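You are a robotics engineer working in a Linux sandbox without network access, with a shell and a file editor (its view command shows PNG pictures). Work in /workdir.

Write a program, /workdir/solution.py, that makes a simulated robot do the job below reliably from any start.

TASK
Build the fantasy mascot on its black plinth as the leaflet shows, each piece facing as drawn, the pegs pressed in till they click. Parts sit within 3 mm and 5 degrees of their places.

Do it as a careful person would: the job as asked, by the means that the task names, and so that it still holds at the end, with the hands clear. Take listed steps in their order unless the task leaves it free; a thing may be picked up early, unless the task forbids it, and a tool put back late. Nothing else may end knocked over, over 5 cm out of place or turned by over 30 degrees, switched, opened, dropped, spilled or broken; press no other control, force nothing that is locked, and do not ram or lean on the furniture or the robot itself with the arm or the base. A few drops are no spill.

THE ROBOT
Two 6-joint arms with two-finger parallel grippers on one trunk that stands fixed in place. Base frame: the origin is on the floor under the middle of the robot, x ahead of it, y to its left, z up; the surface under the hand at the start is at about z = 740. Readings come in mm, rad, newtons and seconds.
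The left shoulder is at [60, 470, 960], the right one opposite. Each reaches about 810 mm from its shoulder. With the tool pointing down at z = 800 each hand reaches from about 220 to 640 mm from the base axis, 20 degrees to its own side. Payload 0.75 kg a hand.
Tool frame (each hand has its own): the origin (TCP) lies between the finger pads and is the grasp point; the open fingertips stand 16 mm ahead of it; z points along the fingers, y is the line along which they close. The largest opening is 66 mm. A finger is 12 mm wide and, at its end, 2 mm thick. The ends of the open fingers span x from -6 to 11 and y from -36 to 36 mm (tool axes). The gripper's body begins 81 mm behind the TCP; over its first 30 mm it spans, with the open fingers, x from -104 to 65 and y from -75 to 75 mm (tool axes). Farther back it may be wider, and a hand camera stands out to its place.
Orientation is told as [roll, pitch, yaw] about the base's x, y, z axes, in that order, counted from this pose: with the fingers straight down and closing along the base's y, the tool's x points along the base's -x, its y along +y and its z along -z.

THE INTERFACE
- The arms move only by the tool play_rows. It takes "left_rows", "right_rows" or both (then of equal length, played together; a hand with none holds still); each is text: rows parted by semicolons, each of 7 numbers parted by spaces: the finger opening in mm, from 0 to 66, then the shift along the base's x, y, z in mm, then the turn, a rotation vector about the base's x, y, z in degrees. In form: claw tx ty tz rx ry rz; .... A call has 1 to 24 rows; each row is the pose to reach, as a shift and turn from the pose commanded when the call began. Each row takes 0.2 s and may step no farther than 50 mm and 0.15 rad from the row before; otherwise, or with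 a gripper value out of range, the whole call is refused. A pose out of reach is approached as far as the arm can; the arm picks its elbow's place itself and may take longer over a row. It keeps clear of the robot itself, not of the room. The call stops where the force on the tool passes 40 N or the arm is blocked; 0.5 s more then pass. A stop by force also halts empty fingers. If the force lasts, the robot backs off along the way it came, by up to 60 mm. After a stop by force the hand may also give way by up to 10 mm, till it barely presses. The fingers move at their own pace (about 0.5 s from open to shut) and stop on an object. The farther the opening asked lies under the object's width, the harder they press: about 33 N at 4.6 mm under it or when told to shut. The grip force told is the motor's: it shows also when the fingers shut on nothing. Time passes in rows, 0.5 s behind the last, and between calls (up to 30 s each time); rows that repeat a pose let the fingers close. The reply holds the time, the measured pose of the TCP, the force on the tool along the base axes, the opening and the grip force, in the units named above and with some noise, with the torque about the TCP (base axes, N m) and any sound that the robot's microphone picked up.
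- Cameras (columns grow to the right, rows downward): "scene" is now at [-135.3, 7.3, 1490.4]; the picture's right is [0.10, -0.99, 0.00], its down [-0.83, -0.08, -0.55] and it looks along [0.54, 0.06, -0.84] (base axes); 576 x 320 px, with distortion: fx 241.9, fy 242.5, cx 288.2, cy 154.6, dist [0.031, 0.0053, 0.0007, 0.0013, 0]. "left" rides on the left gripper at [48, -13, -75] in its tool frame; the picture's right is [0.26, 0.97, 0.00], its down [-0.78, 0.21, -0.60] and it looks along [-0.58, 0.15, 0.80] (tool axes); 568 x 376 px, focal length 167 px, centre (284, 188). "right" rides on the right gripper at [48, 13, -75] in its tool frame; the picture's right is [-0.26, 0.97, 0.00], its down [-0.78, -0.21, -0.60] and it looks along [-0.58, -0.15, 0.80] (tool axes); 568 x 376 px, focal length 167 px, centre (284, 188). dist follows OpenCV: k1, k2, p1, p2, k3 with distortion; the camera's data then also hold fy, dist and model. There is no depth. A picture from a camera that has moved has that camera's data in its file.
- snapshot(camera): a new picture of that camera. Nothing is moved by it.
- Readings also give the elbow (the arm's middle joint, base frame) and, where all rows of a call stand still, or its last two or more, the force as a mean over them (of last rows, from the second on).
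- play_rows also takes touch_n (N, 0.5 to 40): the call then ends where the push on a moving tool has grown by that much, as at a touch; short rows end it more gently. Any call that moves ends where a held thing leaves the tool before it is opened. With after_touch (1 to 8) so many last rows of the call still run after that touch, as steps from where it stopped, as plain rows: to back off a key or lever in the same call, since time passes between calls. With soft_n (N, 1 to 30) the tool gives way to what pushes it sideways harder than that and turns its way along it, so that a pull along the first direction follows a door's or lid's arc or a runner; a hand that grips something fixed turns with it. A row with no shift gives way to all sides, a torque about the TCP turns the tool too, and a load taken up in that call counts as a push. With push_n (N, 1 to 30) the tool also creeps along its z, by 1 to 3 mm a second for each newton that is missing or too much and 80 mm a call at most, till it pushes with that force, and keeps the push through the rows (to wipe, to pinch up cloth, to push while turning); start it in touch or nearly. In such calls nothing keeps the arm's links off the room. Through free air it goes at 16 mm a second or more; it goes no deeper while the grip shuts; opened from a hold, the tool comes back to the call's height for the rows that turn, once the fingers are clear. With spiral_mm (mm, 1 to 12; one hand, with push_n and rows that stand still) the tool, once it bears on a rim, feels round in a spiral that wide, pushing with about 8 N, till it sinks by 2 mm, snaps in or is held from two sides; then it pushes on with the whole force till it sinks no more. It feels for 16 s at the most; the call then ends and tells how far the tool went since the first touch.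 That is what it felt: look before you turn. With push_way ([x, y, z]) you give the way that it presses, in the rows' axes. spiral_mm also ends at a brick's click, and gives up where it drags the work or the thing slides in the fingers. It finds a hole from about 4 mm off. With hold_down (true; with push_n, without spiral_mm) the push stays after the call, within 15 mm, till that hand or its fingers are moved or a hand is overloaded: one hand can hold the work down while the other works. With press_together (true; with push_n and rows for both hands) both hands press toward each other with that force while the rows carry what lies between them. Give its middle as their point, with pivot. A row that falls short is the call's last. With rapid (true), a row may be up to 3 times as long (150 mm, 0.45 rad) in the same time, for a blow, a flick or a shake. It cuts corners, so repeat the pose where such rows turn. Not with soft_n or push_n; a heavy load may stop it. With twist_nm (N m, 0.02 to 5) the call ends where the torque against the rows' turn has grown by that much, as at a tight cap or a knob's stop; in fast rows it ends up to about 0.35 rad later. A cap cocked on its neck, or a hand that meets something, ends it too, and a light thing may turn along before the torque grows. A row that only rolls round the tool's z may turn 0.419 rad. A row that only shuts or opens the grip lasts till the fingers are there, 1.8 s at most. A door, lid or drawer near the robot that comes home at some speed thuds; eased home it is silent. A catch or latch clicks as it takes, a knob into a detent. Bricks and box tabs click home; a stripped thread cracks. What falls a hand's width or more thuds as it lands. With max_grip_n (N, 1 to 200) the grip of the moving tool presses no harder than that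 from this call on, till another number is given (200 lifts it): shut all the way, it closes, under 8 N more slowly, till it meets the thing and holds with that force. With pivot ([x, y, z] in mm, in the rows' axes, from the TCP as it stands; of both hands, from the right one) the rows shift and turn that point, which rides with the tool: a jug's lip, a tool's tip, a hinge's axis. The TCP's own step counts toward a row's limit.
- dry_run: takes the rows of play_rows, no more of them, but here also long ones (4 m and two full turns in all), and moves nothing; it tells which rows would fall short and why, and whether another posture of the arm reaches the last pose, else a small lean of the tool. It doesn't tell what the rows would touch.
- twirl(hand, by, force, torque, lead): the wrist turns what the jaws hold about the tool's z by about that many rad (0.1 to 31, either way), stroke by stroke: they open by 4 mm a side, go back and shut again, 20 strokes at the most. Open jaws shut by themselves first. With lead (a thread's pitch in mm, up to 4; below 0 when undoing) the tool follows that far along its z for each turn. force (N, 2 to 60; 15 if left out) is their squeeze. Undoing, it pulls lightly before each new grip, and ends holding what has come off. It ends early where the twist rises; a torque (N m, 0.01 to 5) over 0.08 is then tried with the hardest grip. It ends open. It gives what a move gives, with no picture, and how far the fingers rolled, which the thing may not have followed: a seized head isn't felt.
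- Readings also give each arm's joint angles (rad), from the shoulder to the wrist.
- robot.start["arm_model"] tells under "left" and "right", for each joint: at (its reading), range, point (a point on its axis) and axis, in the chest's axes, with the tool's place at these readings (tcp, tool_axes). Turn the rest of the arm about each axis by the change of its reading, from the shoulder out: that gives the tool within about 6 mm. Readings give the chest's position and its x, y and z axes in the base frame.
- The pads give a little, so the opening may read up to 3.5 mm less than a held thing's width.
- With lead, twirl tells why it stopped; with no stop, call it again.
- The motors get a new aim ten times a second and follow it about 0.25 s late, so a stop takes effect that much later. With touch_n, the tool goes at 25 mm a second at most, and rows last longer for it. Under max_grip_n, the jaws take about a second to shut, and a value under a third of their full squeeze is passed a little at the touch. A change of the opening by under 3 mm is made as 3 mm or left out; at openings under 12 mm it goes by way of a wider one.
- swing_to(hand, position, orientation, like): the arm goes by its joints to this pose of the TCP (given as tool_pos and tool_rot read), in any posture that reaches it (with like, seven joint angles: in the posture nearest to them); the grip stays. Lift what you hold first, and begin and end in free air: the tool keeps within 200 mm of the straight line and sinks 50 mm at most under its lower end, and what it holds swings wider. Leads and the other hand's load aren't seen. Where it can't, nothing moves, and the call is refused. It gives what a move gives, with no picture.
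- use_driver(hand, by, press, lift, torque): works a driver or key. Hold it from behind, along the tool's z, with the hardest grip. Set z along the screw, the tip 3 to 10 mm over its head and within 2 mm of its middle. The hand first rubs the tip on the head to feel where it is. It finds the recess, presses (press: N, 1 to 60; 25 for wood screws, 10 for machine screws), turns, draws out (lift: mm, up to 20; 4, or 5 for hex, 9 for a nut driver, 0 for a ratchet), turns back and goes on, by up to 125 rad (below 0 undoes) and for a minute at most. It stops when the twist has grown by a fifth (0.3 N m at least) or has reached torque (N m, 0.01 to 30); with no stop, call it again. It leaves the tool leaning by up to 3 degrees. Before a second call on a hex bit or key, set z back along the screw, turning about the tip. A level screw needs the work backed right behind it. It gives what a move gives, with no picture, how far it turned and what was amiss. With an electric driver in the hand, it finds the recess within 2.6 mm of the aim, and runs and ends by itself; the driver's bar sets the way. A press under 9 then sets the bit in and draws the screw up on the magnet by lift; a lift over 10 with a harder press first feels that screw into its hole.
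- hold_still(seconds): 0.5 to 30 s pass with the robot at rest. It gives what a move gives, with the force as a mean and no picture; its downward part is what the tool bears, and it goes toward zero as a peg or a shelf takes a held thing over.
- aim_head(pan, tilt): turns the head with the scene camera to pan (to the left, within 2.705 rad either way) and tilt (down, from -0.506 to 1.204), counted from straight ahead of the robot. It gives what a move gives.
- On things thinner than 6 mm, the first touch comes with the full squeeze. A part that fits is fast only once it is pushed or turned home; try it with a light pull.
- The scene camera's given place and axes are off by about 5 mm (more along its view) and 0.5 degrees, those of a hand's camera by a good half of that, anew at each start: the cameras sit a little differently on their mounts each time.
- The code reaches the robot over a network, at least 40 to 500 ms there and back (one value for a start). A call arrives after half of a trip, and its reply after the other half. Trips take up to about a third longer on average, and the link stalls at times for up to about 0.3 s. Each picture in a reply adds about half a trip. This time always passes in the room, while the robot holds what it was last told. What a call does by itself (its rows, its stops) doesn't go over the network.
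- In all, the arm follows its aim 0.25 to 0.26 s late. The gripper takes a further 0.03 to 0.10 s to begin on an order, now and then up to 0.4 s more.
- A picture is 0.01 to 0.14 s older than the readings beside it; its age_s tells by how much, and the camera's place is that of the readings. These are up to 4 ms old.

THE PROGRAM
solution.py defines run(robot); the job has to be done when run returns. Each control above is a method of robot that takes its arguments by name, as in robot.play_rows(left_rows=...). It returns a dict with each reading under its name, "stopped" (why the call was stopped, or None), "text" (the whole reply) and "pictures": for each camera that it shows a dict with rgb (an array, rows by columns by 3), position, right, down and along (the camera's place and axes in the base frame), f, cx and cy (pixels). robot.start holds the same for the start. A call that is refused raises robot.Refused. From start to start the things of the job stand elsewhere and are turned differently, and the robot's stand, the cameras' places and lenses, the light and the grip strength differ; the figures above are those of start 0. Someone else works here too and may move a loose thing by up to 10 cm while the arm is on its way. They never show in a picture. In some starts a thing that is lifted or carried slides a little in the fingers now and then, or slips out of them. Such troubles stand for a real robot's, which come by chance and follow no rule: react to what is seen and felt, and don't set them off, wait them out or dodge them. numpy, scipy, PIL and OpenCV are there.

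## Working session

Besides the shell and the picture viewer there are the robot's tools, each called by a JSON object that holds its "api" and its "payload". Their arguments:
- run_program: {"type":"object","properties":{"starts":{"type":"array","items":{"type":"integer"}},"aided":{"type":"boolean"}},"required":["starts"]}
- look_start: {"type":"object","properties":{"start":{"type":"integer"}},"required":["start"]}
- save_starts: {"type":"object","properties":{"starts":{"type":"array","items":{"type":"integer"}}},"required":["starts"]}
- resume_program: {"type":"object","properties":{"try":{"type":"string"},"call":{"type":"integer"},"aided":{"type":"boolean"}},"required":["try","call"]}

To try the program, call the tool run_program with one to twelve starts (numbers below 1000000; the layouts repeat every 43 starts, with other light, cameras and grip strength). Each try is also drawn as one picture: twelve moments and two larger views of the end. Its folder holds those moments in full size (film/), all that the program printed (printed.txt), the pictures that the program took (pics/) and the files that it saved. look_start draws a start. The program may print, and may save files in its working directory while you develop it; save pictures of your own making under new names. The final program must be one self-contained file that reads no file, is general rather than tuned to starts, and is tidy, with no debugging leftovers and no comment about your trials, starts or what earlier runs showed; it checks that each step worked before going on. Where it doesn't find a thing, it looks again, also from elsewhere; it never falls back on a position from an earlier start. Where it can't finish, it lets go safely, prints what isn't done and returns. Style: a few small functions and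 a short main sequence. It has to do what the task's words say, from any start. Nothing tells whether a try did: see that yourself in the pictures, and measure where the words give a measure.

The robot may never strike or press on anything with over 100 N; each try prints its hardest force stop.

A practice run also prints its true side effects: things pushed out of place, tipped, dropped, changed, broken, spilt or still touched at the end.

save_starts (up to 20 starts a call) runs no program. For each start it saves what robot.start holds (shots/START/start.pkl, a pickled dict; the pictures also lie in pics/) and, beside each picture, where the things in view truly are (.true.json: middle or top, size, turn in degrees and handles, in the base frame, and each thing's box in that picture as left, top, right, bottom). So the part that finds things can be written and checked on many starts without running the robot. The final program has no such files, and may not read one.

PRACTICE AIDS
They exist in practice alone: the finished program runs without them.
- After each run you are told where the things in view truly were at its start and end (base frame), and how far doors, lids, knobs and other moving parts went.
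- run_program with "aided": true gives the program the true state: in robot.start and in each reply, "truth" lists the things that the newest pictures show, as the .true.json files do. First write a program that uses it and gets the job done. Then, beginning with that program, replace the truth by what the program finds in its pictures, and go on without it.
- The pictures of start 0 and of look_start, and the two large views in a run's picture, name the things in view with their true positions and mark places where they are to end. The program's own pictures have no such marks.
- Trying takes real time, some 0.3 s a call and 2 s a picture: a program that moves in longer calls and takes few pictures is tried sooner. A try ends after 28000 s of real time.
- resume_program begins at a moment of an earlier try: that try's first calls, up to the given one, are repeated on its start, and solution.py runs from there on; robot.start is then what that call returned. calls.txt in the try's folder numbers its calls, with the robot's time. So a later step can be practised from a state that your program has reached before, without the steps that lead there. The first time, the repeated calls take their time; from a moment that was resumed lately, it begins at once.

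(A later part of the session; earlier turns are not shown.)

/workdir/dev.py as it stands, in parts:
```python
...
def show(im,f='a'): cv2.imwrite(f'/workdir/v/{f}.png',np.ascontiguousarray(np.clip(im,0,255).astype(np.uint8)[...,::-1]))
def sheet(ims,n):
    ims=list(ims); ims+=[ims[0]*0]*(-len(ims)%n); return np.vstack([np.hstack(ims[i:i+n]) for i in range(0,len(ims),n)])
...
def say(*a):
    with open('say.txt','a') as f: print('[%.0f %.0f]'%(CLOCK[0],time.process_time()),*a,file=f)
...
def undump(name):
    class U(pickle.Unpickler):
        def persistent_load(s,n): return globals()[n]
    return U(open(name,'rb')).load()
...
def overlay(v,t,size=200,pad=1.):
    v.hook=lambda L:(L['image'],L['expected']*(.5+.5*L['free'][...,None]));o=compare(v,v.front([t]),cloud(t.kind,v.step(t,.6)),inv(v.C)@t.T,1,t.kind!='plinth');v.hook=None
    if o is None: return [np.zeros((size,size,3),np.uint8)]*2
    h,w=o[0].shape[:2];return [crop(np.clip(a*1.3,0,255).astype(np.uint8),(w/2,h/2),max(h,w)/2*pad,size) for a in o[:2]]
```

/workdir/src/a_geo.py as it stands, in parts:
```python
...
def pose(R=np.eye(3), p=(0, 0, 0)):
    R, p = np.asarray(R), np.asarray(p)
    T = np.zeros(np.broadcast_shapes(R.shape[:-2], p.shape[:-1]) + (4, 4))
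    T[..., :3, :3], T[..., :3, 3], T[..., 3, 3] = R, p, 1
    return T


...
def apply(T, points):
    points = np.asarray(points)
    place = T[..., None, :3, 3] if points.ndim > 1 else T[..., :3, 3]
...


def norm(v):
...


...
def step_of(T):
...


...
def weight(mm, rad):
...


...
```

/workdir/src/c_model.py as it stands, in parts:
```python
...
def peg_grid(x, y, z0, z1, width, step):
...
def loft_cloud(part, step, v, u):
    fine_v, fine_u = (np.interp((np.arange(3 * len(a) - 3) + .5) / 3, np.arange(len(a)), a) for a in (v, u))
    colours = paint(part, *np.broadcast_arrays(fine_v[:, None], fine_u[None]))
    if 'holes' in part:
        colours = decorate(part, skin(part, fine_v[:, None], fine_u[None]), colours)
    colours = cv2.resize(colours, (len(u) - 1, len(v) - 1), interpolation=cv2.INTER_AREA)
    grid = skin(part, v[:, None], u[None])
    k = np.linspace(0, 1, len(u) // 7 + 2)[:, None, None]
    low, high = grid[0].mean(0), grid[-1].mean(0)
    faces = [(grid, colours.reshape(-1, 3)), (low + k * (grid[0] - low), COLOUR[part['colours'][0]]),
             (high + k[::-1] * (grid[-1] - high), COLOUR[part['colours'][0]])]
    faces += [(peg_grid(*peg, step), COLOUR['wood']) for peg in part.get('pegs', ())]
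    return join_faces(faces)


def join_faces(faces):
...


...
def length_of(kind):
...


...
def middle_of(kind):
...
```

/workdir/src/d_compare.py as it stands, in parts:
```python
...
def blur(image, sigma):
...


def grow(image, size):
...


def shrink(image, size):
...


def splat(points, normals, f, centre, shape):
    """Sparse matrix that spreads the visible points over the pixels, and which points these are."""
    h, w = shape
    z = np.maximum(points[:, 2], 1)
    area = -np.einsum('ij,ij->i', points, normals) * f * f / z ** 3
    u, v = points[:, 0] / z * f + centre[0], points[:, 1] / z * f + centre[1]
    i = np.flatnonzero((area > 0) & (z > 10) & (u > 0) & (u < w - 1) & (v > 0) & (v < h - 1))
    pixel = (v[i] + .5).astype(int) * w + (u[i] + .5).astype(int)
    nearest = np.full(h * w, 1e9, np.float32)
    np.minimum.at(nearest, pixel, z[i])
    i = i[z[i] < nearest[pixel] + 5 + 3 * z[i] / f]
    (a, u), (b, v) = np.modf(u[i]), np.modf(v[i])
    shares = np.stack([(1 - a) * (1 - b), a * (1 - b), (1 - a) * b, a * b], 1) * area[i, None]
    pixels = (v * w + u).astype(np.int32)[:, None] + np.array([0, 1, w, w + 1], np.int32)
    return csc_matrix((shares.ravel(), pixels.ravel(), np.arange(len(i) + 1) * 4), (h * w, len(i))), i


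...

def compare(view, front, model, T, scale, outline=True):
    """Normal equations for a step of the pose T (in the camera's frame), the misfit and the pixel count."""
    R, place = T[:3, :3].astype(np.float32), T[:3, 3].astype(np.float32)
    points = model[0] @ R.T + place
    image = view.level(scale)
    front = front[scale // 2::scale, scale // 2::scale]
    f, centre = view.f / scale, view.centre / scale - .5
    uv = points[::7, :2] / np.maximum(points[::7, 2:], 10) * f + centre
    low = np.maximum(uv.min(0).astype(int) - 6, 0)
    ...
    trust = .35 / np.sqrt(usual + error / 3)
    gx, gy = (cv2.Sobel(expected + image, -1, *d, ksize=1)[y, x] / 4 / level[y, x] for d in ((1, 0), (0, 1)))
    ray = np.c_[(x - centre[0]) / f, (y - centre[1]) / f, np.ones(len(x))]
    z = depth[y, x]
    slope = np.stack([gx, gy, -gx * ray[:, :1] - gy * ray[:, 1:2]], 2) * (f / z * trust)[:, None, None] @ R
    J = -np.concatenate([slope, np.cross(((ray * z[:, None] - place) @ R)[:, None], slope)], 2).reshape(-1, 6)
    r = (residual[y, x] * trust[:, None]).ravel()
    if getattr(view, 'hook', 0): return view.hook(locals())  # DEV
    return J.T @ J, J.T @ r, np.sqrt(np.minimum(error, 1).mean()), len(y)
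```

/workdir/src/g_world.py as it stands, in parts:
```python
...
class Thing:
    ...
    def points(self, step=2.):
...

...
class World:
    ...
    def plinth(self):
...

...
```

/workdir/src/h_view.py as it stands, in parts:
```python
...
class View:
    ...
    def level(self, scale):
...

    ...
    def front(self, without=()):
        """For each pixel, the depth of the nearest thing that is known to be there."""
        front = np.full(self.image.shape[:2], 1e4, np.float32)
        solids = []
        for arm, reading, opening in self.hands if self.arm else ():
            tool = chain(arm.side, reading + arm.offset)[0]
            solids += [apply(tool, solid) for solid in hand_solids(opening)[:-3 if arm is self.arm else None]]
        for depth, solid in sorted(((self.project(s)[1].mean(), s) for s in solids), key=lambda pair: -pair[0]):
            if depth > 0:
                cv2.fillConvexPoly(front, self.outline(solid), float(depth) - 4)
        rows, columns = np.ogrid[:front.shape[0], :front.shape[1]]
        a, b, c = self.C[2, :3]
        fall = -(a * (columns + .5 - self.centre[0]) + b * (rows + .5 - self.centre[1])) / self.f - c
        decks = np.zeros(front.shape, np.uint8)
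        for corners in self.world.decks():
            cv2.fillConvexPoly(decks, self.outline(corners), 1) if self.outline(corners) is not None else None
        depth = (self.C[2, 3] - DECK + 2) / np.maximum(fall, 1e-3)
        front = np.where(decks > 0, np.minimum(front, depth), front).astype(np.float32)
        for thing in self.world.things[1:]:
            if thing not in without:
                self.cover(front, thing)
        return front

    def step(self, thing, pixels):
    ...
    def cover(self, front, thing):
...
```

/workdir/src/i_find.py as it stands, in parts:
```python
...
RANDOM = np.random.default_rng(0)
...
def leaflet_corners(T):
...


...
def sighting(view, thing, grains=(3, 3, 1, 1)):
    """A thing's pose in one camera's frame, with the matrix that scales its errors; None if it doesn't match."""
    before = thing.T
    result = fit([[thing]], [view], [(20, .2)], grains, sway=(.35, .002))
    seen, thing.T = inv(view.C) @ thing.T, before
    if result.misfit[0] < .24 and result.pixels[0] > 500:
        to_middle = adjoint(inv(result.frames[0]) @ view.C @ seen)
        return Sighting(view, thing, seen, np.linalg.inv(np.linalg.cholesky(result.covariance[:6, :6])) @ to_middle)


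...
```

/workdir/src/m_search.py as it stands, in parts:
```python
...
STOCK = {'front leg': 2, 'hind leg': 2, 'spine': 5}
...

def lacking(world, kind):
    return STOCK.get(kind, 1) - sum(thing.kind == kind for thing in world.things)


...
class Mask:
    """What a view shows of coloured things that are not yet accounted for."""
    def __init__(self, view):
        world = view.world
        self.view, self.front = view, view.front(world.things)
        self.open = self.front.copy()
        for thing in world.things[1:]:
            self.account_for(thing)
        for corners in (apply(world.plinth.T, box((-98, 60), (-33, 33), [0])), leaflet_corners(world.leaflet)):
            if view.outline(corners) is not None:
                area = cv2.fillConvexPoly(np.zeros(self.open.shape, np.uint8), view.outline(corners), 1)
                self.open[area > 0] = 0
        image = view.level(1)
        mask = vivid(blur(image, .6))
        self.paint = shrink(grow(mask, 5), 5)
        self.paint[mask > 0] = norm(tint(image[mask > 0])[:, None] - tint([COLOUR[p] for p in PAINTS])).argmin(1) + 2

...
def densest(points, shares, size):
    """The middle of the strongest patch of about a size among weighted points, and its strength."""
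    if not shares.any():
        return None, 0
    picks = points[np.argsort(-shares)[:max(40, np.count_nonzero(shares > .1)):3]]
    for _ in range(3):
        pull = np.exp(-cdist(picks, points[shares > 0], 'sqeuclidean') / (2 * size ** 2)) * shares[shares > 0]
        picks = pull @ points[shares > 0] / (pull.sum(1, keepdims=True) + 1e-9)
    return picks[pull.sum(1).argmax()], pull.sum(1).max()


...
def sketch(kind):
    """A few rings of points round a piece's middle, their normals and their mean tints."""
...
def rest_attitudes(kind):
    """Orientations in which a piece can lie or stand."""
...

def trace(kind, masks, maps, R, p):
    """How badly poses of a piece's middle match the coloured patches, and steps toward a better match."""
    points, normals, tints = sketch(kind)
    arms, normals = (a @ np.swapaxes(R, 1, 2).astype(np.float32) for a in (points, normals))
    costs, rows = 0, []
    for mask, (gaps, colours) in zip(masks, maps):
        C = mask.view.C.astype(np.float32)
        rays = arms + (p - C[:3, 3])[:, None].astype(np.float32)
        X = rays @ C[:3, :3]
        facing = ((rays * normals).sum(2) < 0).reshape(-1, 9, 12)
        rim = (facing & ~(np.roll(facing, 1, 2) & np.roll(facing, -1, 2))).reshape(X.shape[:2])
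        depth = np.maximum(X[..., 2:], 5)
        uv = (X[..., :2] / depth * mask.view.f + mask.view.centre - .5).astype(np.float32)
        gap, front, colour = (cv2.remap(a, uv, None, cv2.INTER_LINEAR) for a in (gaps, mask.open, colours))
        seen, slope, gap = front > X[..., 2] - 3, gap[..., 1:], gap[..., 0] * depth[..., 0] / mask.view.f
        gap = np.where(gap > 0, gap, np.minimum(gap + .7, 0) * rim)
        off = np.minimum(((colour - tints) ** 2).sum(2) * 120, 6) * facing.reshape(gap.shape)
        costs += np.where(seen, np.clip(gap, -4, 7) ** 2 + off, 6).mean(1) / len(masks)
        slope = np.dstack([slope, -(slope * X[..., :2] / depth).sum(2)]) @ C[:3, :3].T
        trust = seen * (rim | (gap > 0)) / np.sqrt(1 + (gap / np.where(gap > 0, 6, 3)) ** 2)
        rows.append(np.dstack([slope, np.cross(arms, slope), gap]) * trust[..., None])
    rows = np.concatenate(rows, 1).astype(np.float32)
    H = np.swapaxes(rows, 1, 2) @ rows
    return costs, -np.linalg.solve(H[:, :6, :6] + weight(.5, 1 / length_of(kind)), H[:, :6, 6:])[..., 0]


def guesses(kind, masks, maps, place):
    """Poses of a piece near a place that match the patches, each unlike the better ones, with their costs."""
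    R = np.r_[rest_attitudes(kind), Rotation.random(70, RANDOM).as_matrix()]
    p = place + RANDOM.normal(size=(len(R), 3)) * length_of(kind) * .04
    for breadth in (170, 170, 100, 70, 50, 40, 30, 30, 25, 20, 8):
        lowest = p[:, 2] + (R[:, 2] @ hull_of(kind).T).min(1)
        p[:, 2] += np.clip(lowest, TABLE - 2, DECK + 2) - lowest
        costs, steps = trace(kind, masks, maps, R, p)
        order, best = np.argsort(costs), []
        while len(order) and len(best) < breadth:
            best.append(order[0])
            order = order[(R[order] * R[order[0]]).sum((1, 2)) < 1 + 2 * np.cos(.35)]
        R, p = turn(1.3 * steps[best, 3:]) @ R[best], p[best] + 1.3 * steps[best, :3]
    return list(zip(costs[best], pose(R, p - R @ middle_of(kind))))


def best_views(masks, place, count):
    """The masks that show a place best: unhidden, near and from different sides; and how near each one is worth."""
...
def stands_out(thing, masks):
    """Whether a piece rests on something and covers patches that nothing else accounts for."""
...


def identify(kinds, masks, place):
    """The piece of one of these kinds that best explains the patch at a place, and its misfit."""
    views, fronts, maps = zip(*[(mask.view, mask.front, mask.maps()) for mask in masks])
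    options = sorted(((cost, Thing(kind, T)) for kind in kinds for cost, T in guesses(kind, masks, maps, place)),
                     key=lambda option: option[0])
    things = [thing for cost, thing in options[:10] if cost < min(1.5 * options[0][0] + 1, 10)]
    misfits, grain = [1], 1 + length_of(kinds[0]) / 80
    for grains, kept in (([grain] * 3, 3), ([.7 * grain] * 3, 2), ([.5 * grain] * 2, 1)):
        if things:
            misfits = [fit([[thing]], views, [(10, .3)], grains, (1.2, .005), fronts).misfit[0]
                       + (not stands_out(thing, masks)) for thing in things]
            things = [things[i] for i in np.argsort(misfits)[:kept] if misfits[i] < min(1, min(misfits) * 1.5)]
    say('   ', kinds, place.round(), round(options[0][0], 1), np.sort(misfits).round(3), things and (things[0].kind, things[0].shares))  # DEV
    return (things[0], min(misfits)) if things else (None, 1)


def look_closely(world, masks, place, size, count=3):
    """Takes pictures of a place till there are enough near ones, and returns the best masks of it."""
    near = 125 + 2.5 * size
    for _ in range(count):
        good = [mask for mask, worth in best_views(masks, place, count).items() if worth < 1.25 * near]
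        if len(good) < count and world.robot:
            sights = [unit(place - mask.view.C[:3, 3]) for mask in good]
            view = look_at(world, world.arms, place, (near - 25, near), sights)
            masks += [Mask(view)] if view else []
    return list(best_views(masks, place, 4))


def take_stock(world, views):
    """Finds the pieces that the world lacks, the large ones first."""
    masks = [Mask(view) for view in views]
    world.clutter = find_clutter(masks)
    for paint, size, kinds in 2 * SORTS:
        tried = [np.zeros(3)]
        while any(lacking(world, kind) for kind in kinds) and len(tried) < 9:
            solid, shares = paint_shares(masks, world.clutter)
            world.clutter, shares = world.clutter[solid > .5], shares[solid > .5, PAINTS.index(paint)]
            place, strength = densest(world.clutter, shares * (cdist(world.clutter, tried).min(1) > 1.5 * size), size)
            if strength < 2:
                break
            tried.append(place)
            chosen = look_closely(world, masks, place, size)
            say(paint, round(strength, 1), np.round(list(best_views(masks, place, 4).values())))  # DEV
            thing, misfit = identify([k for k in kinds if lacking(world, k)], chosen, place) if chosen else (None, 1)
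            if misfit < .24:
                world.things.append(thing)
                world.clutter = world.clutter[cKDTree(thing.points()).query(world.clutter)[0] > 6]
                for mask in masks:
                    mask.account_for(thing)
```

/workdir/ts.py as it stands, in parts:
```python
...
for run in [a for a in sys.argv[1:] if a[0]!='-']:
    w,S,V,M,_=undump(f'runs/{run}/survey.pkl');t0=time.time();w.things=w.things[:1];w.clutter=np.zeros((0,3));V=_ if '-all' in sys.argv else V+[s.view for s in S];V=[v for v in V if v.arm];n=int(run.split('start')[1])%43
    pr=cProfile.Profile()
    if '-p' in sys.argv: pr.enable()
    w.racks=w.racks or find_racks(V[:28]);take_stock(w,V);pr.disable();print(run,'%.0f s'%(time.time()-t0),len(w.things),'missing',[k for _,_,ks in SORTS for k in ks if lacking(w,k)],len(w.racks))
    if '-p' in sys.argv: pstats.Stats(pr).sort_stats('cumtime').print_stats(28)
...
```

```bash
cd /workdir; python - <<'E'
p='src/d_compare.py';s=open(p).read()
s=s.replace('''def compare(view''','''def pattern_match(expected, seen, inside):
    """Correlation of the fine pattern of two pictures within an area."""
    both = np.dstack([expected, seen, np.ones_like(inside)]) * inside[..., None]
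    smooth = blur(both, 2.5)
    fine = (both - smooth * (inside / (smooth[..., 6] + 1e-3))[..., None]).reshape(-1, 7)
    a, b = fine[:, :3].ravel(), fine[:, 3:6].ravel()
    return a @ b / np.sqrt((a @ a) * (b @ b) + 1e-3)


def compare(view''')
s=s.replace("    return J.T @ J, J.T @ r, np.sqrt(np.minimum(error, 1).mean()), len(y)",
"""    inside = ((cover > .9) & free).astype(np.float32)
    view.old = np.sqrt(np.minimum(error, 1).mean())  # DEV
    return J.T @ J, J.T @ r, 1 - pattern_match(expected / level, image / level, inside), inside.sum()""")
open(p,'w').write(s)
p='src/h_view.py';s=open(p).read()
s=s.replace('''        for thing in self.world.things[1:]:
            if thing not in without:
                self.cover(front, thing)
        return front
''','''        front[self.blacks() > 0] = 0
        for thing in self.world.things[1:]:
            if thing not in without:
                self.cover(front, thing)
        return front

    def blacks(self):
        """Where large black things other than the plinth show: parts of the robot."""
        red, green, blue = cv2.split(blur(self.level(1), 1))
        top = cv2.max(cv2.max(red, green), blue)
        black = ((top < 62) & (top - cv2.min(cv2.min(red, green), blue) < 14)).astype(np.uint8)
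        outline = self.outline(apply(self.world.plinth.T, box((-150, 150), (-100, 100), (0, -22)))) if self.arm else None
        if outline is not None:
            cv2.fillConvexPoly(black, outline, 0)
        return grow(shrink(black, 13), 9) * bool(self.arm)
''')
open(p,'w').write(s)
p='src/m_search.py';s=open(p).read()
s=s.replace('''        for corners in (apply(world.plinth.T, box((-98, 60), (-33, 33), [0])), leaflet_corners(world.leaflet)):
''','''        painted = [box((-98, 60), (-33, 33), [0])]
        eye = apply(inv(world.plinth.T), view.C[:3, 3])
        painted += [box([np.sign(eye[0]) * 105], (-57, 57), (2, -24))] * int(abs(eye[0]) > 105)
        painted += [box((-107, 107), [np.sign(eye[1]) * 55], (2, -24))] * int(abs(eye[1]) > 55)
        for corners in [apply(world.plinth.T, area) for area in painted] + [leaflet_corners(world.leaflet)]:
''')
s=s.replace('''def trace(kind, masks, maps, R, p):''','''def trace(kind, masks, maps, R, p, level):''')
s=s.replace('''    return costs, -np.linalg.solve(H[:, :6, :6] + weight(.5, 1 / length_of(kind)), H[:, :6, 6:])[..., 0]''',
'''    damping = weight(.5, 1 / length_of(kind)) + np.diag([0, 0, 0, 1e9, 1e9, 0]) * level
    return costs, -np.linalg.solve(H[:, :6, :6] + damping, H[:, :6, 6:])[..., 0]''')
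a=s.index("def guesses");b=s.index("        lowest = p[:, 2]")
s=s[:a]+'''def guesses(kind, masks, maps, place, level):
    """Poses of a piece near a place that match the patches, with their costs; with level, only those of rest."""
    R = rest_attitudes(kind) if level else np.r_[rest_attitudes(kind), Rotation.random(70, RANDOM).as_matrix()]
    p = place + RANDOM.normal(size=(len(R), 3)) * length_of(kind) * .04
    for breadth in (100, 100, 50, 30, 20, 12, 5) if level else (170, 170, 100, 70, 50, 40, 30, 25, 20, 7):
'''+s[b:]
s=s.replace("trace(kind, masks, maps, R, p)\n","trace(kind, masks, maps, R, p, level)\n")
a=s.index("    options = sorted(");b=s.index("    misfits, grain")
s=s[:a]+'''    options = sorted(((cost - .5 * level, Thing(kind, T)) for kind in kinds for level in (True, False)
                      for cost, T in guesses(kind, masks, maps, place, level)), key=lambda option: option[0])
    things = [thing for cost, thing in options[:14] if cost < min(1.5 * options[0][0] + 1.5, 9)]
'''+s[b:]
s=s.replace("min(misfits) * 1.5)","min(misfits) + .25)").replace("misfit < .24","misfit < .4")
s=s.replace("([grain] * 3, 3), ([.7 * grain] * 3, 2), ([.5 * grain] * 2, 1)","([grain] * 3, 4), ([.7 * grain] * 3, 2), ([.5 * grain] * 2, 1)")
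s=s.replace("            things = [things[i] for","            say('      ', np.sort(misfits).round(2)) if grains[0] == grain else 0  # DEV\n            things = [things[i] for")
open(p,'w').write(s)
p='src/i_find.py';s=open(p).read()
s=s.replace("result.misfit[0] < .24 and result.pixels[0] > 500","result.misfit[0] < .35 and result.pixels[0] > 300")
open(p,'w').write(s)
p='ts.py';s=open(p).read()
s=s.replace("V=[v for v in V if v.arm];","V=[v for v in V if v.arm];").replace("take_stock(w,V)","take_stock(w,V)")
open(p,'w').write(s)
E
(timeout 550 python ts.py -v -all 016_start8 > /tmp/a.txt 2>&1 &  timeout 550 python ts.py -v 015_start2 > /tmp/b.txt 2>&1; wait); cut -c1-150 /tmp/a.txt | grep -v '^[a-z]* [0-9.]* \['| head -60; cut -c1-150 /tmp/b.txt | grep -v '^[a-z]* [0-9.]* \[' | head -70
```

```text
       [0.09 0.09 0.93 0.96]
    ['body'] [257. 187. 772.] 1.2 [0.131 0.131] ('body', array([0.77, 0.96, 1.  , 0.93]))
       [0.06 0.06 0.93 0.95 1.13 1.98]
    ['head'] [248. 376. 760.] 0.3 [0.124 0.124] ('head', array([0.95, 1.  , 1.  , 0.81]))
       [0.13 0.15 0.87 0.89 0.9  0.91 0.92 0.93 0.94 0.94 0.94 0.96 0.97 0.99]
    ['left wing', 'right wing', 'tail'] [ 526. -218.  765.] 1.5 [0.214] ('right wing', array([0.68, 0.62, 0.56, 0.81]))
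       [0.07 0.07 0.85 0.86 0.94 0.98 0.99 1.05]
    ['left wing', 'tail'] [ 519. -493.  753.] 0.2 [0.148 0.148] ('left wing', array([0.74, 1.  , 1.  , 1.  ]))
       [0.56 0.6  0.69 0.72 0.72 0.77 0.8  0.86 0.9  0.95 0.96 1.02]
    ['tail'] [503. 171. 752.] 0.8 [0.325 0.783] ('tail', array([1.  , 0.98, 1.  , 1.  ]))
       [0.17 0.17 0.79 0.91 0.92 0.92 0.93 0.98 1.02]
    ['hind leg', 'flame'] [ 463. -108.  755.] 0.3 [0.225 0.226] ('hind leg', array([0.93, 0.94, 0.94, 0.97]))
       [0.16 0.17 0.69 0.8  0.87 0.9  0.91 0.92 0.93 0.96 1.   1.01 1.02]
    ['hind leg', 'flame'] [459. -20. 754.] 0.6 [0.238 0.238] ('hind leg', array([0.9 , 0.94, 0.94, 0.9 ]))
       [0.19 0.2  0.34 0.61 0.61 0.7  0.76 0.78 0.87 0.89 0.91 0.92]
    ['flame'] [ 242. -114.  753.] 0.4 [0.158 0.158] ('flame', array([1.  , 0.95, 1.  , 0.89]))
       [0.2  0.21 0.44 0.55 0.75 0.78 0.8  0.8  0.81 0.86 0.92 0.93]
    ['front leg'] [ 517. -103.  755.] 0.6 [0.375 0.376] ('front leg', array([0.96, 0.89, 0.73, 0.98]))
       [0.19 0.19 0.5  0.81 0.81 0.87 0.88 1.37]
    ['front leg'] [518. 254. 751.] 0.2 [0.25 0.25] ('front leg', array([0.96, 0.9 , 0.82, 0.9 ]))
       [0.19 0.19 0.63 0.66 0.67 0.71 0.72 0.74 0.8  0.81 0.81 0.85 0.89 1.03]
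    ['neck', 'spine'] [543. 177. 757.] 0.6 [0.435 0.435] ('neck', array([0.99, 0.98, 0.97, 0.79]))
       [0.18 0.18 0.22 0.62 0.66 0.75 0.84 0.85 0.89 0.91 0.95 0.98 1.02 1.13]
    ['neck', 'spine'] [552. 184. 749.] 0.6 [0.418 0.418] ('neck', array([0.98, 0.99, 0.8 , 0.97]))
       [0.17 0.18 0.42 0.7  0.82 0.84 0.87 0.87 0.91 0.95 0.97 0.97 0.98 0.99]
    ['neck', 'spine'] [534. 170. 765.] 0.8 [0.297 0.299] ('neck', array([0.96, 0.99, 0.98, 0.85]))
       [0.26 0.26 0.28 0.37 0.44 0.66 0.7  0.79 0.81 0.88 0.95]
    ['spine'] [ 296. -343.  773.] 0.4 [0.228 0.229] ('spine', array([0.91, 0.86, 0.81, 0.71]))
       [0.55 0.61 0.62 0.64 0.65 0.76 0.77 0.79 0.85 0.86 1.81 1.83]
    ['spine'] [466. 151. 747.] 4.2 [0.863 0.891] ('spine', array([0.65, 0.  , 0.09, 0.  ]))
       [0.27 0.29 0.71 0.72 0.75 0.77 0.78 0.97 1.01]
    ['spine'] [ 296. -256.  772.] 0.5 [0.292 0.293] ('spine', array([0.78, 0.86, 0.76, 0.69]))
       [0.2  0.2  0.2  0.22 0.41 0.59 0.71 0.81 0.81 0.82 0.88]
    ['spine'] [ 296. -297.  773.] 0.1 [0.199 0.199] ('spine', array([0.9 , 0.85, 0.87, 0.96]))
       [1.69 1.74 1.75 1.76 1.78 1.8  1.84 1.84 1.85 1.91 1.92 1.92]
    ['spine'] [471. 207. 746.] 3.4 [1.694 1.74  1.75  1.764 1.778 1.803 1.84  1.842 1.849 1.908 1.918 1.919] []
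       [0.14 0.14 0.14 0.22 0.3  0.33 0.53 0.67 0.71 0.73 0.84 0.91 0.92 0.95]
    ['left ear', 'right ear'] [200. -28. 750.] 0.5 [0.153 0.153] ('left ear', array([0.99, 0.87, 0.97, 0.89]))
       [0.09 0.09 0.1  0.15 0.51 0.71 0.75 0.76 0.81 0.85 0.86 1.03]
    ['right ear'] [ 519. -385.  750.] 1.4 [0.142 0.142] ('right ear', array([0.98, 0.97, 0.98, 0.7 ]))
       [0.22 0.22 0.4  0.58 0.65 0.66 0.74 0.77 0.77 0.79 0.81 0.85 0.92]
    ['left horn', 'right horn'] [ 225. -235.  747.] 1.5 [0.561 0.573] ('left horn', array([0.93, 0.87, 0.46, 0.7 ]))
       [0.31 0.31 0.41 0.51 0.58 0.62 0.63 0.67 0.75 0.76 0.87 0.92 0.92 0.99]
    ['left horn', 'right horn'] [ 211. -372.  748.] 0.8 [0.287 0.288] ('right horn', array([0.83, 0.73, 0.84, 0.77]))
       [0.46 0.58 0.59 0.66 0.67 0.75 0.8  0.82 0.89 1.76 1.82 1.84]
    ['spine'] [466. 151. 747.] 4.2 [0.897 0.957] ('spine', array([0.81, 0.  , 0.09, 0.  ]))
       [0.73 0.92 1.66 1.67 1.75 1.75 1.78 1.79 1.82 1.83 1.93 1.93]
    ['spine'] [471. 206. 746.] 3.5 [1.849 1.874] []
       [0.42 0.46 0.49 0.73 0.79 0.84 0.86 0.93 0.94 0.97 1.05]
    ['spine'] [ 294. -389.  774.] 1.5 [0.222 0.513] ('spine', array([0.77, 0.61, 0.75, 0.7 ]))
       [0.23 0.23 0.24 0.71 0.74 0.77 0.84 0.91 0.91]
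    ['spine'] [ 293. -429.  773.] 0.6 [0.241 0.242] ('spine', array([0.86, 0.84, 0.86, 0.69]))
       [0.22 0.22 0.55 0.65 0.71 0.74 0.74 0.82 0.93]
    ['left horn'] [ 225. -235.  747.] 1.5 [0.561 0.573] ('left horn', array([0.93, 0.87, 0.46, 0.7 ]))
       [0.22 0.22 0.64 0.67 0.75 0.77 0.9  0.91]
    ['left horn'] [ 211. -247.  745.] 1.6 [0.773 0.777] ('left horn', array([0.87, 0.45, 0.83, 0.71]))
016_start8 41 s 20 missing ['left horn'] 2
   ? flame [ 247.7 -114.1  746.9] yaw 97 tilt 94 low 739.5
   ? left ear [193.2 -21.9 744.9] yaw -22 tilt 101 low 738.7
   ? right ear [ 525.8 -391.1  745.6] yaw 104 tilt 104 low 739.5
       [0.11 0.11 0.91 0.95]
    ['body'] [296. 189. 777.] 1.3 [0.134 0.134] ('body', array([1.  , 0.91, 0.99, 0.94]))
       [0.1  0.1  0.98 0.98 1.   1.01 1.01 1.03 1.04 1.05 2.04]
    ['head'] [284. 328. 764.] 0.3 [0.122 0.122] ('head', array([0.87, 0.99, 1.  , 1.  ]))
       [0.12 0.12 0.2  0.21 0.92]
    ['left wing', 'right wing', 'tail'] [ 535. -105.  757.] 0.0 [0.17 0.17] ('right wing', array([0.95, 1.  , 1.  , 1.  ]))
       [0.24 0.24 0.88 0.89 0.92 0.93 0.93 0.94 0.95 0.95 0.96 0.98 1.03 1.03]
    ['left wing', 'tail'] [ 344. -427.  755.] 1.3 [0.189 0.189] ('left wing', array([0.89, 1.  , 0.62, 0.61]))
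       [0.31 0.31 0.61 0.78 0.89 0.9  0.9  0.91 0.95 0.95 0.96 2.02]
    ['tail'] [518. 419. 752.] -0.0 [0.287 0.293] ('tail', array([0.96, 0.83, 0.98, 0.92]))
       [0.13 0.13 0.64 0.65 0.84 0.84 0.85 0.86 0.9  0.92 0.94 0.97 0.98 1.  ]
    ['hind leg', 'flame'] [570. -29. 757.] 0.7 [0.133 0.133] ('hind leg', array([0.93, 0.81, 0.85, 0.86]))
       [0.22 0.22 0.85 0.85 0.86 0.88 0.89 0.89 0.89 0.92 0.92 0.98 0.98 1.01]
    ['hind leg', 'flame'] [526.  45. 755.] 0.4 [0.205 0.205] ('hind leg', array([0.95, 0.95, 0.9 , 0.94]))
       [0.18 0.18 0.6  0.72 0.77 0.83 0.83 0.89 0.9  0.91 0.92 0.93]
    ['flame'] [263. -79. 752.] 1.0 [0.169 0.169] ('flame', array([1.  , 0.89, 0.94, 1.  ]))
       [0.25 0.25 0.42 0.42 0.6  0.68 0.78 0.8  0.8  0.8  0.81 0.81]
    ['front leg'] [561. 129. 753.] 0.4 [0.231 0.231] ('front leg', array([0.81, 0.92, 0.87, 0.89]))
       [0.2  0.2  0.35 0.36 0.49 0.52 0.6  0.67 0.82 0.84 0.85 0.86]
    ['front leg'] [282.  39. 753.] 0.2 [0.219 0.219] ('front leg', array([0.92, 0.93, 0.9 , 0.89]))
       [0.2  0.72 0.74 0.84 0.88 0.94 0.94 0.95 0.98 1.   1.01 1.02 1.13 1.8 ]
    ['neck', 'spine'] [611. 305. 758.] 0.9 [0.195] ('neck', array([0.91, 0.92, 0.87, 0.93]))
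       [0.23 0.23 0.25 0.59 0.6  0.67 0.68 0.71 0.71 0.74]
    ['spine'] [ 300. -276.  774.] 0.6 [0.227 0.227] ('spine', array([0.87, 0.72, 0.85, 0.81]))
       [0.19 0.19 0.2  0.21 0.55 0.6  0.69 0.73 0.79]
    ['spine'] [ 290. -322.  773.] 0.3 [0.185 0.185] ('spine', array([0.82, 0.83, 0.73, 0.92]))
       [0.18 0.43 0.45 0.58 0.67 0.7  0.84 0.85 0.89 0.89]
    ['spine'] [ 317. -193.  773.] 0.8 [0.168] ('spine', array([0.94, 0.98, 0.56, 0.76]))
       [0.21 0.21 0.39 0.42 0.67 0.84 0.86 0.89]
    ['spine'] [ 309. -234.  771.] 0.5 [0.212 0.212] ('spine', array([0.88, 0.88, 0.89, 0.61]))
       [0.19 0.19 0.58 0.68 0.78 0.85 0.91 0.92]
    ['spine'] [ 282. -363.  772.] 1.8 [0.208 0.208] ('spine', array([0.79, 0.77, 0.61, 0.49]))
       [0.19 0.19 0.25 0.37 0.37 0.38 0.44 0.65 0.78 0.88 0.92 0.95 1.   1.02]
    ['left ear', 'right ear'] [ 255. -157.  750.] 0.4 [0.186 0.187] ('right ear', array([0.91, 0.98, 0.83, 0.93]))
       [0.61 0.71 0.72 0.77 0.81 0.82 0.85 0.86 0.88 0.88 1.84 1.91]
    ['left ear'] [ 563. -192.  750.] 2.9 [0.4] ('left ear', array([0.88, 0.66, 0.46, 0.78]))
       [0.24 0.25 0.35 0.48 0.53 0.59 0.69 0.69 0.74 0.76 0.82 0.9  1.9 ]
    ['left horn', 'right horn'] [ 571. -271.  749.] 0.7 [0.252 0.253] ('right horn', array([0.96, 0.78, 0.7 , 0.87]))
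       [0.69 0.75 0.77 0.8  0.83 0.85 0.85 0.99 0.99 1.8  1.83 1.9 ]
    ['left horn'] [ 582. -206.  751.] 2.2 [0.694 0.928] ('left horn', array([0.72, 0.43]))
       [0.38 0.48 0.59 0.7  0.81 0.83 0.87 0.9  0.9  0.94 0.95 1.83]
    ['left horn'] [ 600. -229.  751.] 2.6 [0.273 0.283] ('left horn', array([0.6 , 0.56, 0.25]))
015_start2 29 s 21 missing [] 2
   ? flame [269.2 -79.  749. ] yaw 103 tilt 94 low 741.6
   ? right ear [ 261.1 -160.8  747.2] yaw 148 tilt 104 low 741.2
   ? left ear [ 573.7 -192.1  746.1] yaw -168 tilt 105 low 740.1
   ? right horn [ 568.2 -264.9  747.3] yaw -48 tilt 83 low 741.1
   ? left horn [ 595.9 -211.9  749.1] yaw -164 tilt 114 low 740.0
```

```bash
cd /workdir; cat > t.py <<'E'
import dev
from dev import *
w,S,V,M,VV=undump(f'runs/016_start8/survey.pkl');VV=[v for v in VV if v.arm];T=w.things
ims=[]
for kind in('left horn','neck'):
    t=[t for t in T if t.kind==kind][0];w.things=[x for x in T if x is not t]
    masks=[Mask(v) for v in VV if norm(v.C[:3,3]-t.middle)<330];ms=list(best_views(masks,t.middle,4))
    for m in ms:
        u=Thing(kind,t.T);print(kind,norm(m.view.C[:3,3]-t.middle).round(),[fit([[u]],[m.view],[(10,.3)],[g]*3,(1.2,.005),[m.front]).misfit[0].round(2) for g in(2,1.3,.7)],step_of(inv(t.T)@u.T).round(2))
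        ims+=overlay(m.view,u,190)
show(sheet(ims,4))
E
python t.py
```

```text
left horn 127.0 [np.float64(0.17), np.float64(0.1), np.float64(0.1)] [-0.76  0.64 -0.46  0.01  0.    0.01]
left horn 143.0 [np.float64(0.3), np.float64(0.4), np.float64(0.44)] [ 0.4   0.57  0.97 -0.02 -0.02  0.07]
left horn 160.0 [np.float64(0.41), np.float64(0.44), np.float64(0.17)] [ 4.   -0.01  1.85 -0.    0.01  0.01]
left horn 188.0 [np.float64(0.28), np.float64(0.26), np.float64(0.19)] [ 1.    0.19 -0.77 -0.01  0.    0.01]
neck 165.0 [np.float64(0.16), np.float64(0.16), np.float64(0.15)] [ 0.54  0.36 -0.97  0.01 -0.   -0.  ]
neck 166.0 [np.float64(0.07), np.float64(0.12), np.float64(0.13)] [-1.18 -0.73  0.12  0.    0.    0.  ]
neck 191.0 [np.float64(0.18), np.float64(0.12), np.float64(0.12)] [-0.75  1.42  0.38 -0.    0.    0.01]
neck 128.0 [np.float64(0.42), np.float64(0.28), np.float64(0.22)] [ 0.71 -2.2  -0.53 -0.01  0.01  0.01]
```

View /workdir/v/a.png

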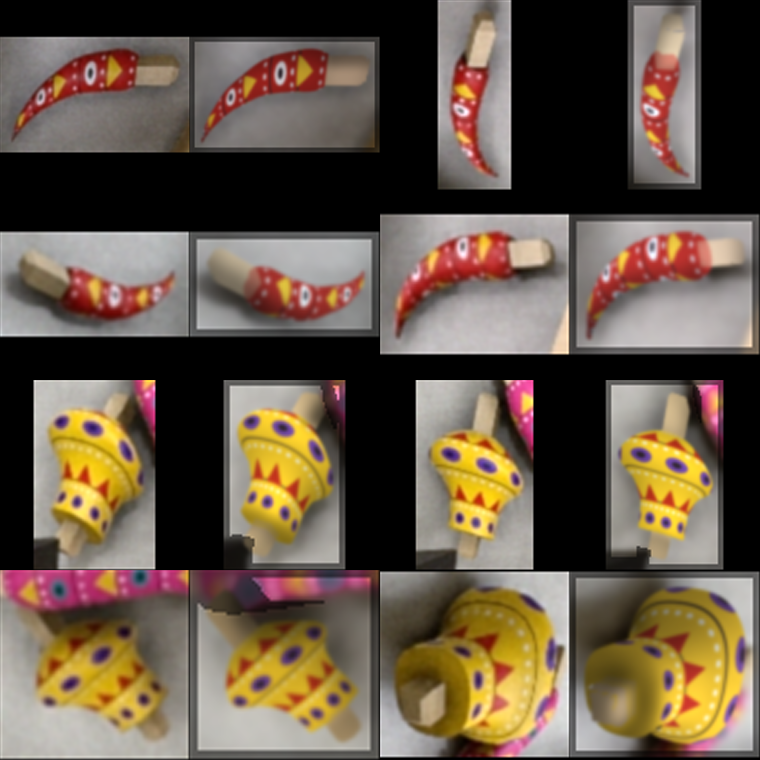

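```bash
cd /workdir; python - <<'E'
p='src/d_compare.py';s=open(p).read()
s=s.replace("nearest[pixel] + 5 + 3 * z[i] / f","nearest[pixel] + 1.5 + 3 * z[i] / f")
open(p,'w').write(s)
p='src/c_model.py';s=open(p).read()
s=s.replace('''    faces += [(peg_grid(*peg, step), COLOUR['wood']) for peg in part.get('pegs', ())]
    return join_faces(faces)
''','''    model = join_faces(faces)
    for x, y, root, tip, width in part.get('pegs', ()):
        bare = (np.abs(model[0] - [x, y, root]) > [width / 2, width / 2, 1]).any(1)
        peg = join_faces([(peg_grid(x, y, root, tip, width, step), COLOUR['wood'])])
        model = [np.r_[old[bare], new] for old, new in zip(model, peg)]
    return model
''')
open(p,'w').write(s)
p='src/m_search.py';s=open(p).read()
s=s.replace("([grain] * 3, 4), ([.7 * grain] * 3, 2), ([.5 * grain] * 2, 1)","([grain] * 3, 3), ([1.2 * grain] * 2 + [.8 * grain] * 3, 1)").replace("(1.2, .005), fronts","(1.8, .006), fronts").replace("misfit < .4","misfit < .42")
s=s.replace("            say('      ', np.sort(misfits).round(2)) if grains[0] == grain else 0  # DEV\n","")
open(p,'w').write(s)
E
(timeout 570 sh -c 'python ts.py -all 016_start8 016_start39; python ts.py 014_start0 014_start5 015_start2  015_start9' > /tmp/a.txt 2>&1 &  timeout 570 python ts.py 015_start13 015_start17 015_start19 015_start23 015_start32 015_start39 > /tmp/b.txt 2>&1; wait); cat /tmp/a.txt /tmp/b.txt
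```

```text
016_start8 27 s 21 missing [] 2
016_start39 58 s 19 missing ['front leg', 'left horn'] 2
014_start0 20 s 21 missing [] 2
014_start5 35 s 16 missing ['neck', 'spine', 'right horn'] 2
015_start2 20 s 21 missing [] 2
015_start9 26 s 21 missing [] 2
   BAD spine [561.1 228.4 770.3] yaw -67 tilt 78 low 762.7 ruffed neck [568.0, 234.0, 757.0] -171.0 59
bash:  4820 Killed                     timeout 570 python ts.py 015_start13 015_start17 015_start19 015_start23 015_start32 015_start39 > /tmp/b.txt 2>&1
```

```bash
cd /workdir; python - <<'E'
p='src/m_search.py';s=open(p).read()
s=s.replace("    picks = points[np.argsort(-shares)[:max(40, np.count_nonzero(shares > .1)):3]]\n","    picks = points[RANDOM.choice(len(points), 150, p=shares / shares.sum())]\n")
open(p,'w').write(s)
E
(timeout 570 python ts.py -v 014_start5 015_start9 > /tmp/a.txt 2>&1 &  timeout 570 python ts.py 015_start13 015_start17 015_start19 015_start23 015_start32 > /tmp/b.txt 2>&1; wait); grep -A1 -E "^(yellow|red)" /tmp/a.txt | cut -c1-140 | head -64; cat /tmp/b.txt
```

```text
yellow 67.4 [359. 397. 486. 732.]
    ['neck', 'spine'] [675. 365. 754.] 0.5 [0.736 0.758 0.776] ('spine', array([0.88, 0.37, 0.72, 0.52]))
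yellow 52.2 [340. 425. 470. 672.]
    ['neck', 'spine'] [657. 361. 763.] 0.7 [0.583 0.602 0.637] ('spine', array([0.51, 0.62, 0.71, 0.51]))
yellow 41.4 [329. 375. 499. 788.]
    ['neck', 'spine'] [690. 369. 749.] 0.5 [0.549 0.768 1.749] ('spine', array([0.51, 0.78, 0.46, 0.45]))
yellow 29.4 [324. 351. 460. 644.]
    ['neck', 'spine'] [644. 364. 775.] 0.7 [0.597 0.6   0.644] ('spine', array([0.5 , 0.62, 0.69, 0.49]))
yellow 29.3 [447. 518. 532. 987.]
    ['neck', 'spine'] [671. 352. 753.] 0.7 [0.585 0.724 0.789] ('spine', array([0.96, 0.53, 0.66, 0.73]))
yellow 27.4 [218. 253. 277. 310.]
    ['neck', 'spine'] [ 447. -282.  771.] 1.5 [0.273 0.49 ] ('spine', array([0.81, 0.73, 0.62, 0.68]))
yellow 23.8 [339. 349. 479. 730.]
    ['neck', 'spine'] [670. 368. 767.] 0.5 [0.789 0.82  1.699] ('spine', array([0.5 , 0.77, 0.46, 0.35]))
yellow 19.6 [223. 243. 279. 341.]
    ['neck', 'spine'] [ 446. -326.  774.] 1.1 [0.443 0.654] ('spine', array([0.69, 0.81, 0.75, 0.64]))
--
red 5.2 [ 476.  695. 1061.]
    ['left horn', 'right horn'] [ 651. -252.  753.] 3.4 [0.463 0.464 0.467] ('right horn', array([0.52, 0.66, 0.17]))
red 4.1 [326. 427. 448. 461.]
    ['left horn', 'right horn'] [ 405. -213.  748.] 2.2 [0.119 0.119 0.119] ('left horn', array([0.8 , 0.94, 0.92, 0.33]))
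red 4.1 [ 311.  783.  989. 2378.]
    ['right horn'] [ 635. -253.  769.] 4.6 [0.458 0.719 0.744] ('right horn', array([0.52, 0.68, 0.17, 0.  ]))
--
yellow 67.4 [359. 397. 485. 728.]
    ['neck', 'spine'] [674. 364. 754.] 0.5 [0.767 0.804 0.864] ('spine', array([0.89, 0.51, 0.65, 0.49]))
yellow 51.9 [339. 424. 470. 671.]
    ['neck', 'spine'] [657. 362. 763.] 0.7 [0.58  0.623 0.665] ('spine', array([0.51, 0.62, 0.7 , 0.51]))
yellow 43.2 [327. 374. 498. 788.]
    ['neck', 'spine'] [689. 370. 750.] 0.5 [0.707 0.899 1.844] ('spine', array([0.49, 0.74, 0.45, 0.39]))
yellow 28.8 [322. 457. 458. 636.]
    ['neck', 'spine'] [642. 363. 775.] 0.7 [0.615 0.617 0.689] ('spine', array([0.67, 0.89, 0.32, 0.68]))
yellow 27.8 [446. 516. 532. 981.]
    ['neck', 'spine'] [670. 352. 754.] 0.7 [0.605 0.724 0.797] ('spine', array([0.94, 0.3 , 0.74, 0.77]))
yellow 23.6 [348. 382. 478. 727.]
    ['neck', 'spine'] [670. 367. 767.] 0.5 [0.787 0.819 0.827] ('spine', array([0.83, 0.93, 0.06, 0.27]))
yellow 19.6 [223. 243. 279. 341.]
    ['neck', 'spine'] [ 446. -326.  774.] 1.1 [0.443 0.651] ('spine', array([0.7 , 0.81, 0.75, 0.64]))
yellow 19.2 [213. 226. 300. 343.]
    ['neck', 'spine'] [ 446. -194.  772.] 0.8 [0.201] ('spine', array([0.63, 0.55, 0.53, 0.58]))
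red 5.2 [ 476.  695. 1061.]
    ['right horn'] [ 651. -252.  753.] 3.4 [0.463 0.464 0.468] ('right horn', array([0.52, 0.66, 0.17]))
red 4.1 [ 311.  783.  989. 2378.]
    ['right horn'] [ 635. -253.  769.] 4.4 [0.472 0.72  0.74 ] ('right horn', array([0.52, 0.66, 0.17, 0.  ]))
--
yellow 66.1 [265. 351. 471. 523.]
    ['neck', 'spine'] [574. 233. 756.] 0.8 [0.469 0.549 0.868] ('spine', array([0.86, 0.85, 0.68, 0.7 ]))
yellow 45.1 [247. 323. 454. 466.]
    ['neck', 'spine'] [559. 227. 767.] 0.7 [0.42  0.498 0.654] ('spine', array([0.87, 0.88, 0.61, 0.77]))
yellow 35.1 [279. 372. 499. 504.]
    ['neck', 'spine'] [587. 236. 749.] 0.8 [0.522 0.748] ('spine', array([0.62, 0.92, 1.  , 0.7 ]))
yellow 25.6 [264. 362. 470. 478.]
    ['neck', 'spine'] [563. 236. 751.] 0.9 [0.665 0.7   0.763] ('spine', array([0.92, 0.22, 0.62, 0.99]))
yellow 24.7 [230. 307. 439. 439.]
    ['neck', 'spine'] [552. 221. 781.] 0.7 [0.509 0.549 0.661] ('spine', array([0.94, 0.66, 0.45, 0.61]))
yellow 20.9 [223. 224. 308. 339.]
    ['neck', 'spine'] [ 362. -276.  773.] 0.9 [0.616 0.618 0.67 ] ('spine', array([0.53, 0.93, 0.67, 0.79]))
yellow 19.0 [224. 247. 279. 342.]
    ['neck', 'spine'] [ 362. -322.  773.] 1.3 [0.21  0.214 0.215] ('spine', array([0.81, 0.61, 0.78, 0.55]))
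yellow 17.6 [211. 227. 276. 334.]
    ['neck', 'spine'] [ 359. -231.  771.] 0.6 [0.331 0.333 0.334] ('spine', array([0.84, 0.76, 0.78, 0.71]))
--
red 5.4 [274. 289. 300. 322.]
    ['left horn', 'right horn'] [ 267. -306.  747.] 1.8 [0.148 0.148] ('left horn', array([0.85, 0.84, 0.72, 0.82]))
015_start13 22 s 21 missing [] 2
015_start17 41 s 19 missing ['front leg'] 2
015_start19 33 s 19 missing ['tail', 'hind leg'] 2
015_start23 20 s 21 missing [] 2
015_start32 31 s 18 missing ['left wing', 'tail', 'left horn'] 2
   BAD right wing [ 603.5 -337.6  761.7] yaw 10 tilt 119 low 737.8 left wing [605.0, -340.0, 758.0] 9.0 77
```

```bash
cd /workdir; python - <<'E'
p='src/m_search.py';s=open(p).read()
a=s.index("SORTS = ");b=s.index("def lacking")
s=s[:a]+'''# Ground colour, size of its patch and kinds, in the order of the search.
SORTS = (('teal', 30, ['body']), ('green', 18, ['head']), ('pink', 18, ['left wing', 'right wing']),
         ('yellow', 14, ['neck']), ('orange', 14, ['hind leg']), ('pink', 14, ['tail']), ('purple', 14, ['front leg']),
         ('orange', 10, ['flame']), ('yellow', 8, ['spine']), ('blue', 10, ['left ear', 'right ear']),
         ('red', 10, ['left horn', 'right horn']))


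'''+s[b:]
a=s.index("def identify");b=s.index("def look_closely")
s=s[:a]+'''def twin(thing):
    """The mirrored kind of piece, lying as nearly as it can like this one."""
    side, name = thing.kind.split()
    flat = np.linalg.svd(sketch(thing.kind)[0], full_matrices=False)[2][2]
    mirror = pose(np.eye(3) - 2 * np.outer(flat, flat), 2 * flat * (flat @ middle_of(thing.kind)))
    return Thing(('left ' if side == 'right' else 'right ') + name, thing.T @ mirror @ np.diag([1, -1, 1, 1]))


def identify(kinds, masks, place):
    """The piece of one of these kinds that best explains the patch at a place; None if none does."""
    views, fronts, maps = zip(*[(mask.view, mask.front, mask.maps()) for mask in masks])
    things = [Thing(kind, T) for kind in kinds for level in (True, False)
              for T in guesses(kind, masks, maps, place, level)]
    grain = 1 + length_of(kinds[0]) / 80
    for grains, kept in (([1.2] * 3, 3), ([1.2, 1, .8], 1), ([1.2, 1.2, 1, 1, .8, .8], 1)):
        misfits = np.array([fit([[thing]], views, [(10, .3)], grain * np.array(grains), (1.8, .006), fronts).misfit[0]
                            + (not stands_out(thing, masks)) for thing in things])
        say('   ', place.round(), [(things[i].kind, round(float(misfits[i]), 2)) for i in np.argsort(misfits)[:3]]) if kept == 1 else 0  # DEV
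        things = [things[i] for i in np.argsort(misfits)[:kept] if misfits[i] < min(.85, misfits.min() + .25)]
        if len(things) == 1 and len(kinds) == 2 and len(grains) == 3:
            things.append(twin(things[0]))
    return things[0] if things and misfits.min() < .4 else None


'''+s[b:]
s=s.replace("    return list(zip(costs[best], pose(R, p - R @ middle_of(kind))))","    return pose(R, p - R @ middle_of(kind))[costs[best] < min(1.5 * costs.min() + 1.5, 8)]")
s=s.replace("that match the patches, with their costs; with level, only those of rest.","that match the patches; with level, only poses of rest.")
s=s.replace("12, 5) if level","12, 4) if level").replace("25, 20, 7)","25, 20, 8)")
s=s.replace("thing, misfit = identify([k for k in kinds if lacking(world, k)], chosen, place) if chosen else (None, 1)\n            if misfit < .42:","thing = chosen and identify([kind for kind in kinds if lacking(world, kind)], chosen, place)\n            if thing:")
s=s.replace("len(tried) < 9:","len(tried) < 4 + STOCK.get(kinds[0], len(kinds)):")
open(p,'w').write(s)
E
timeout 500 python ts.py 015_start32
```

```text
015_start32 24 s 20 missing ['tail'] 2
```

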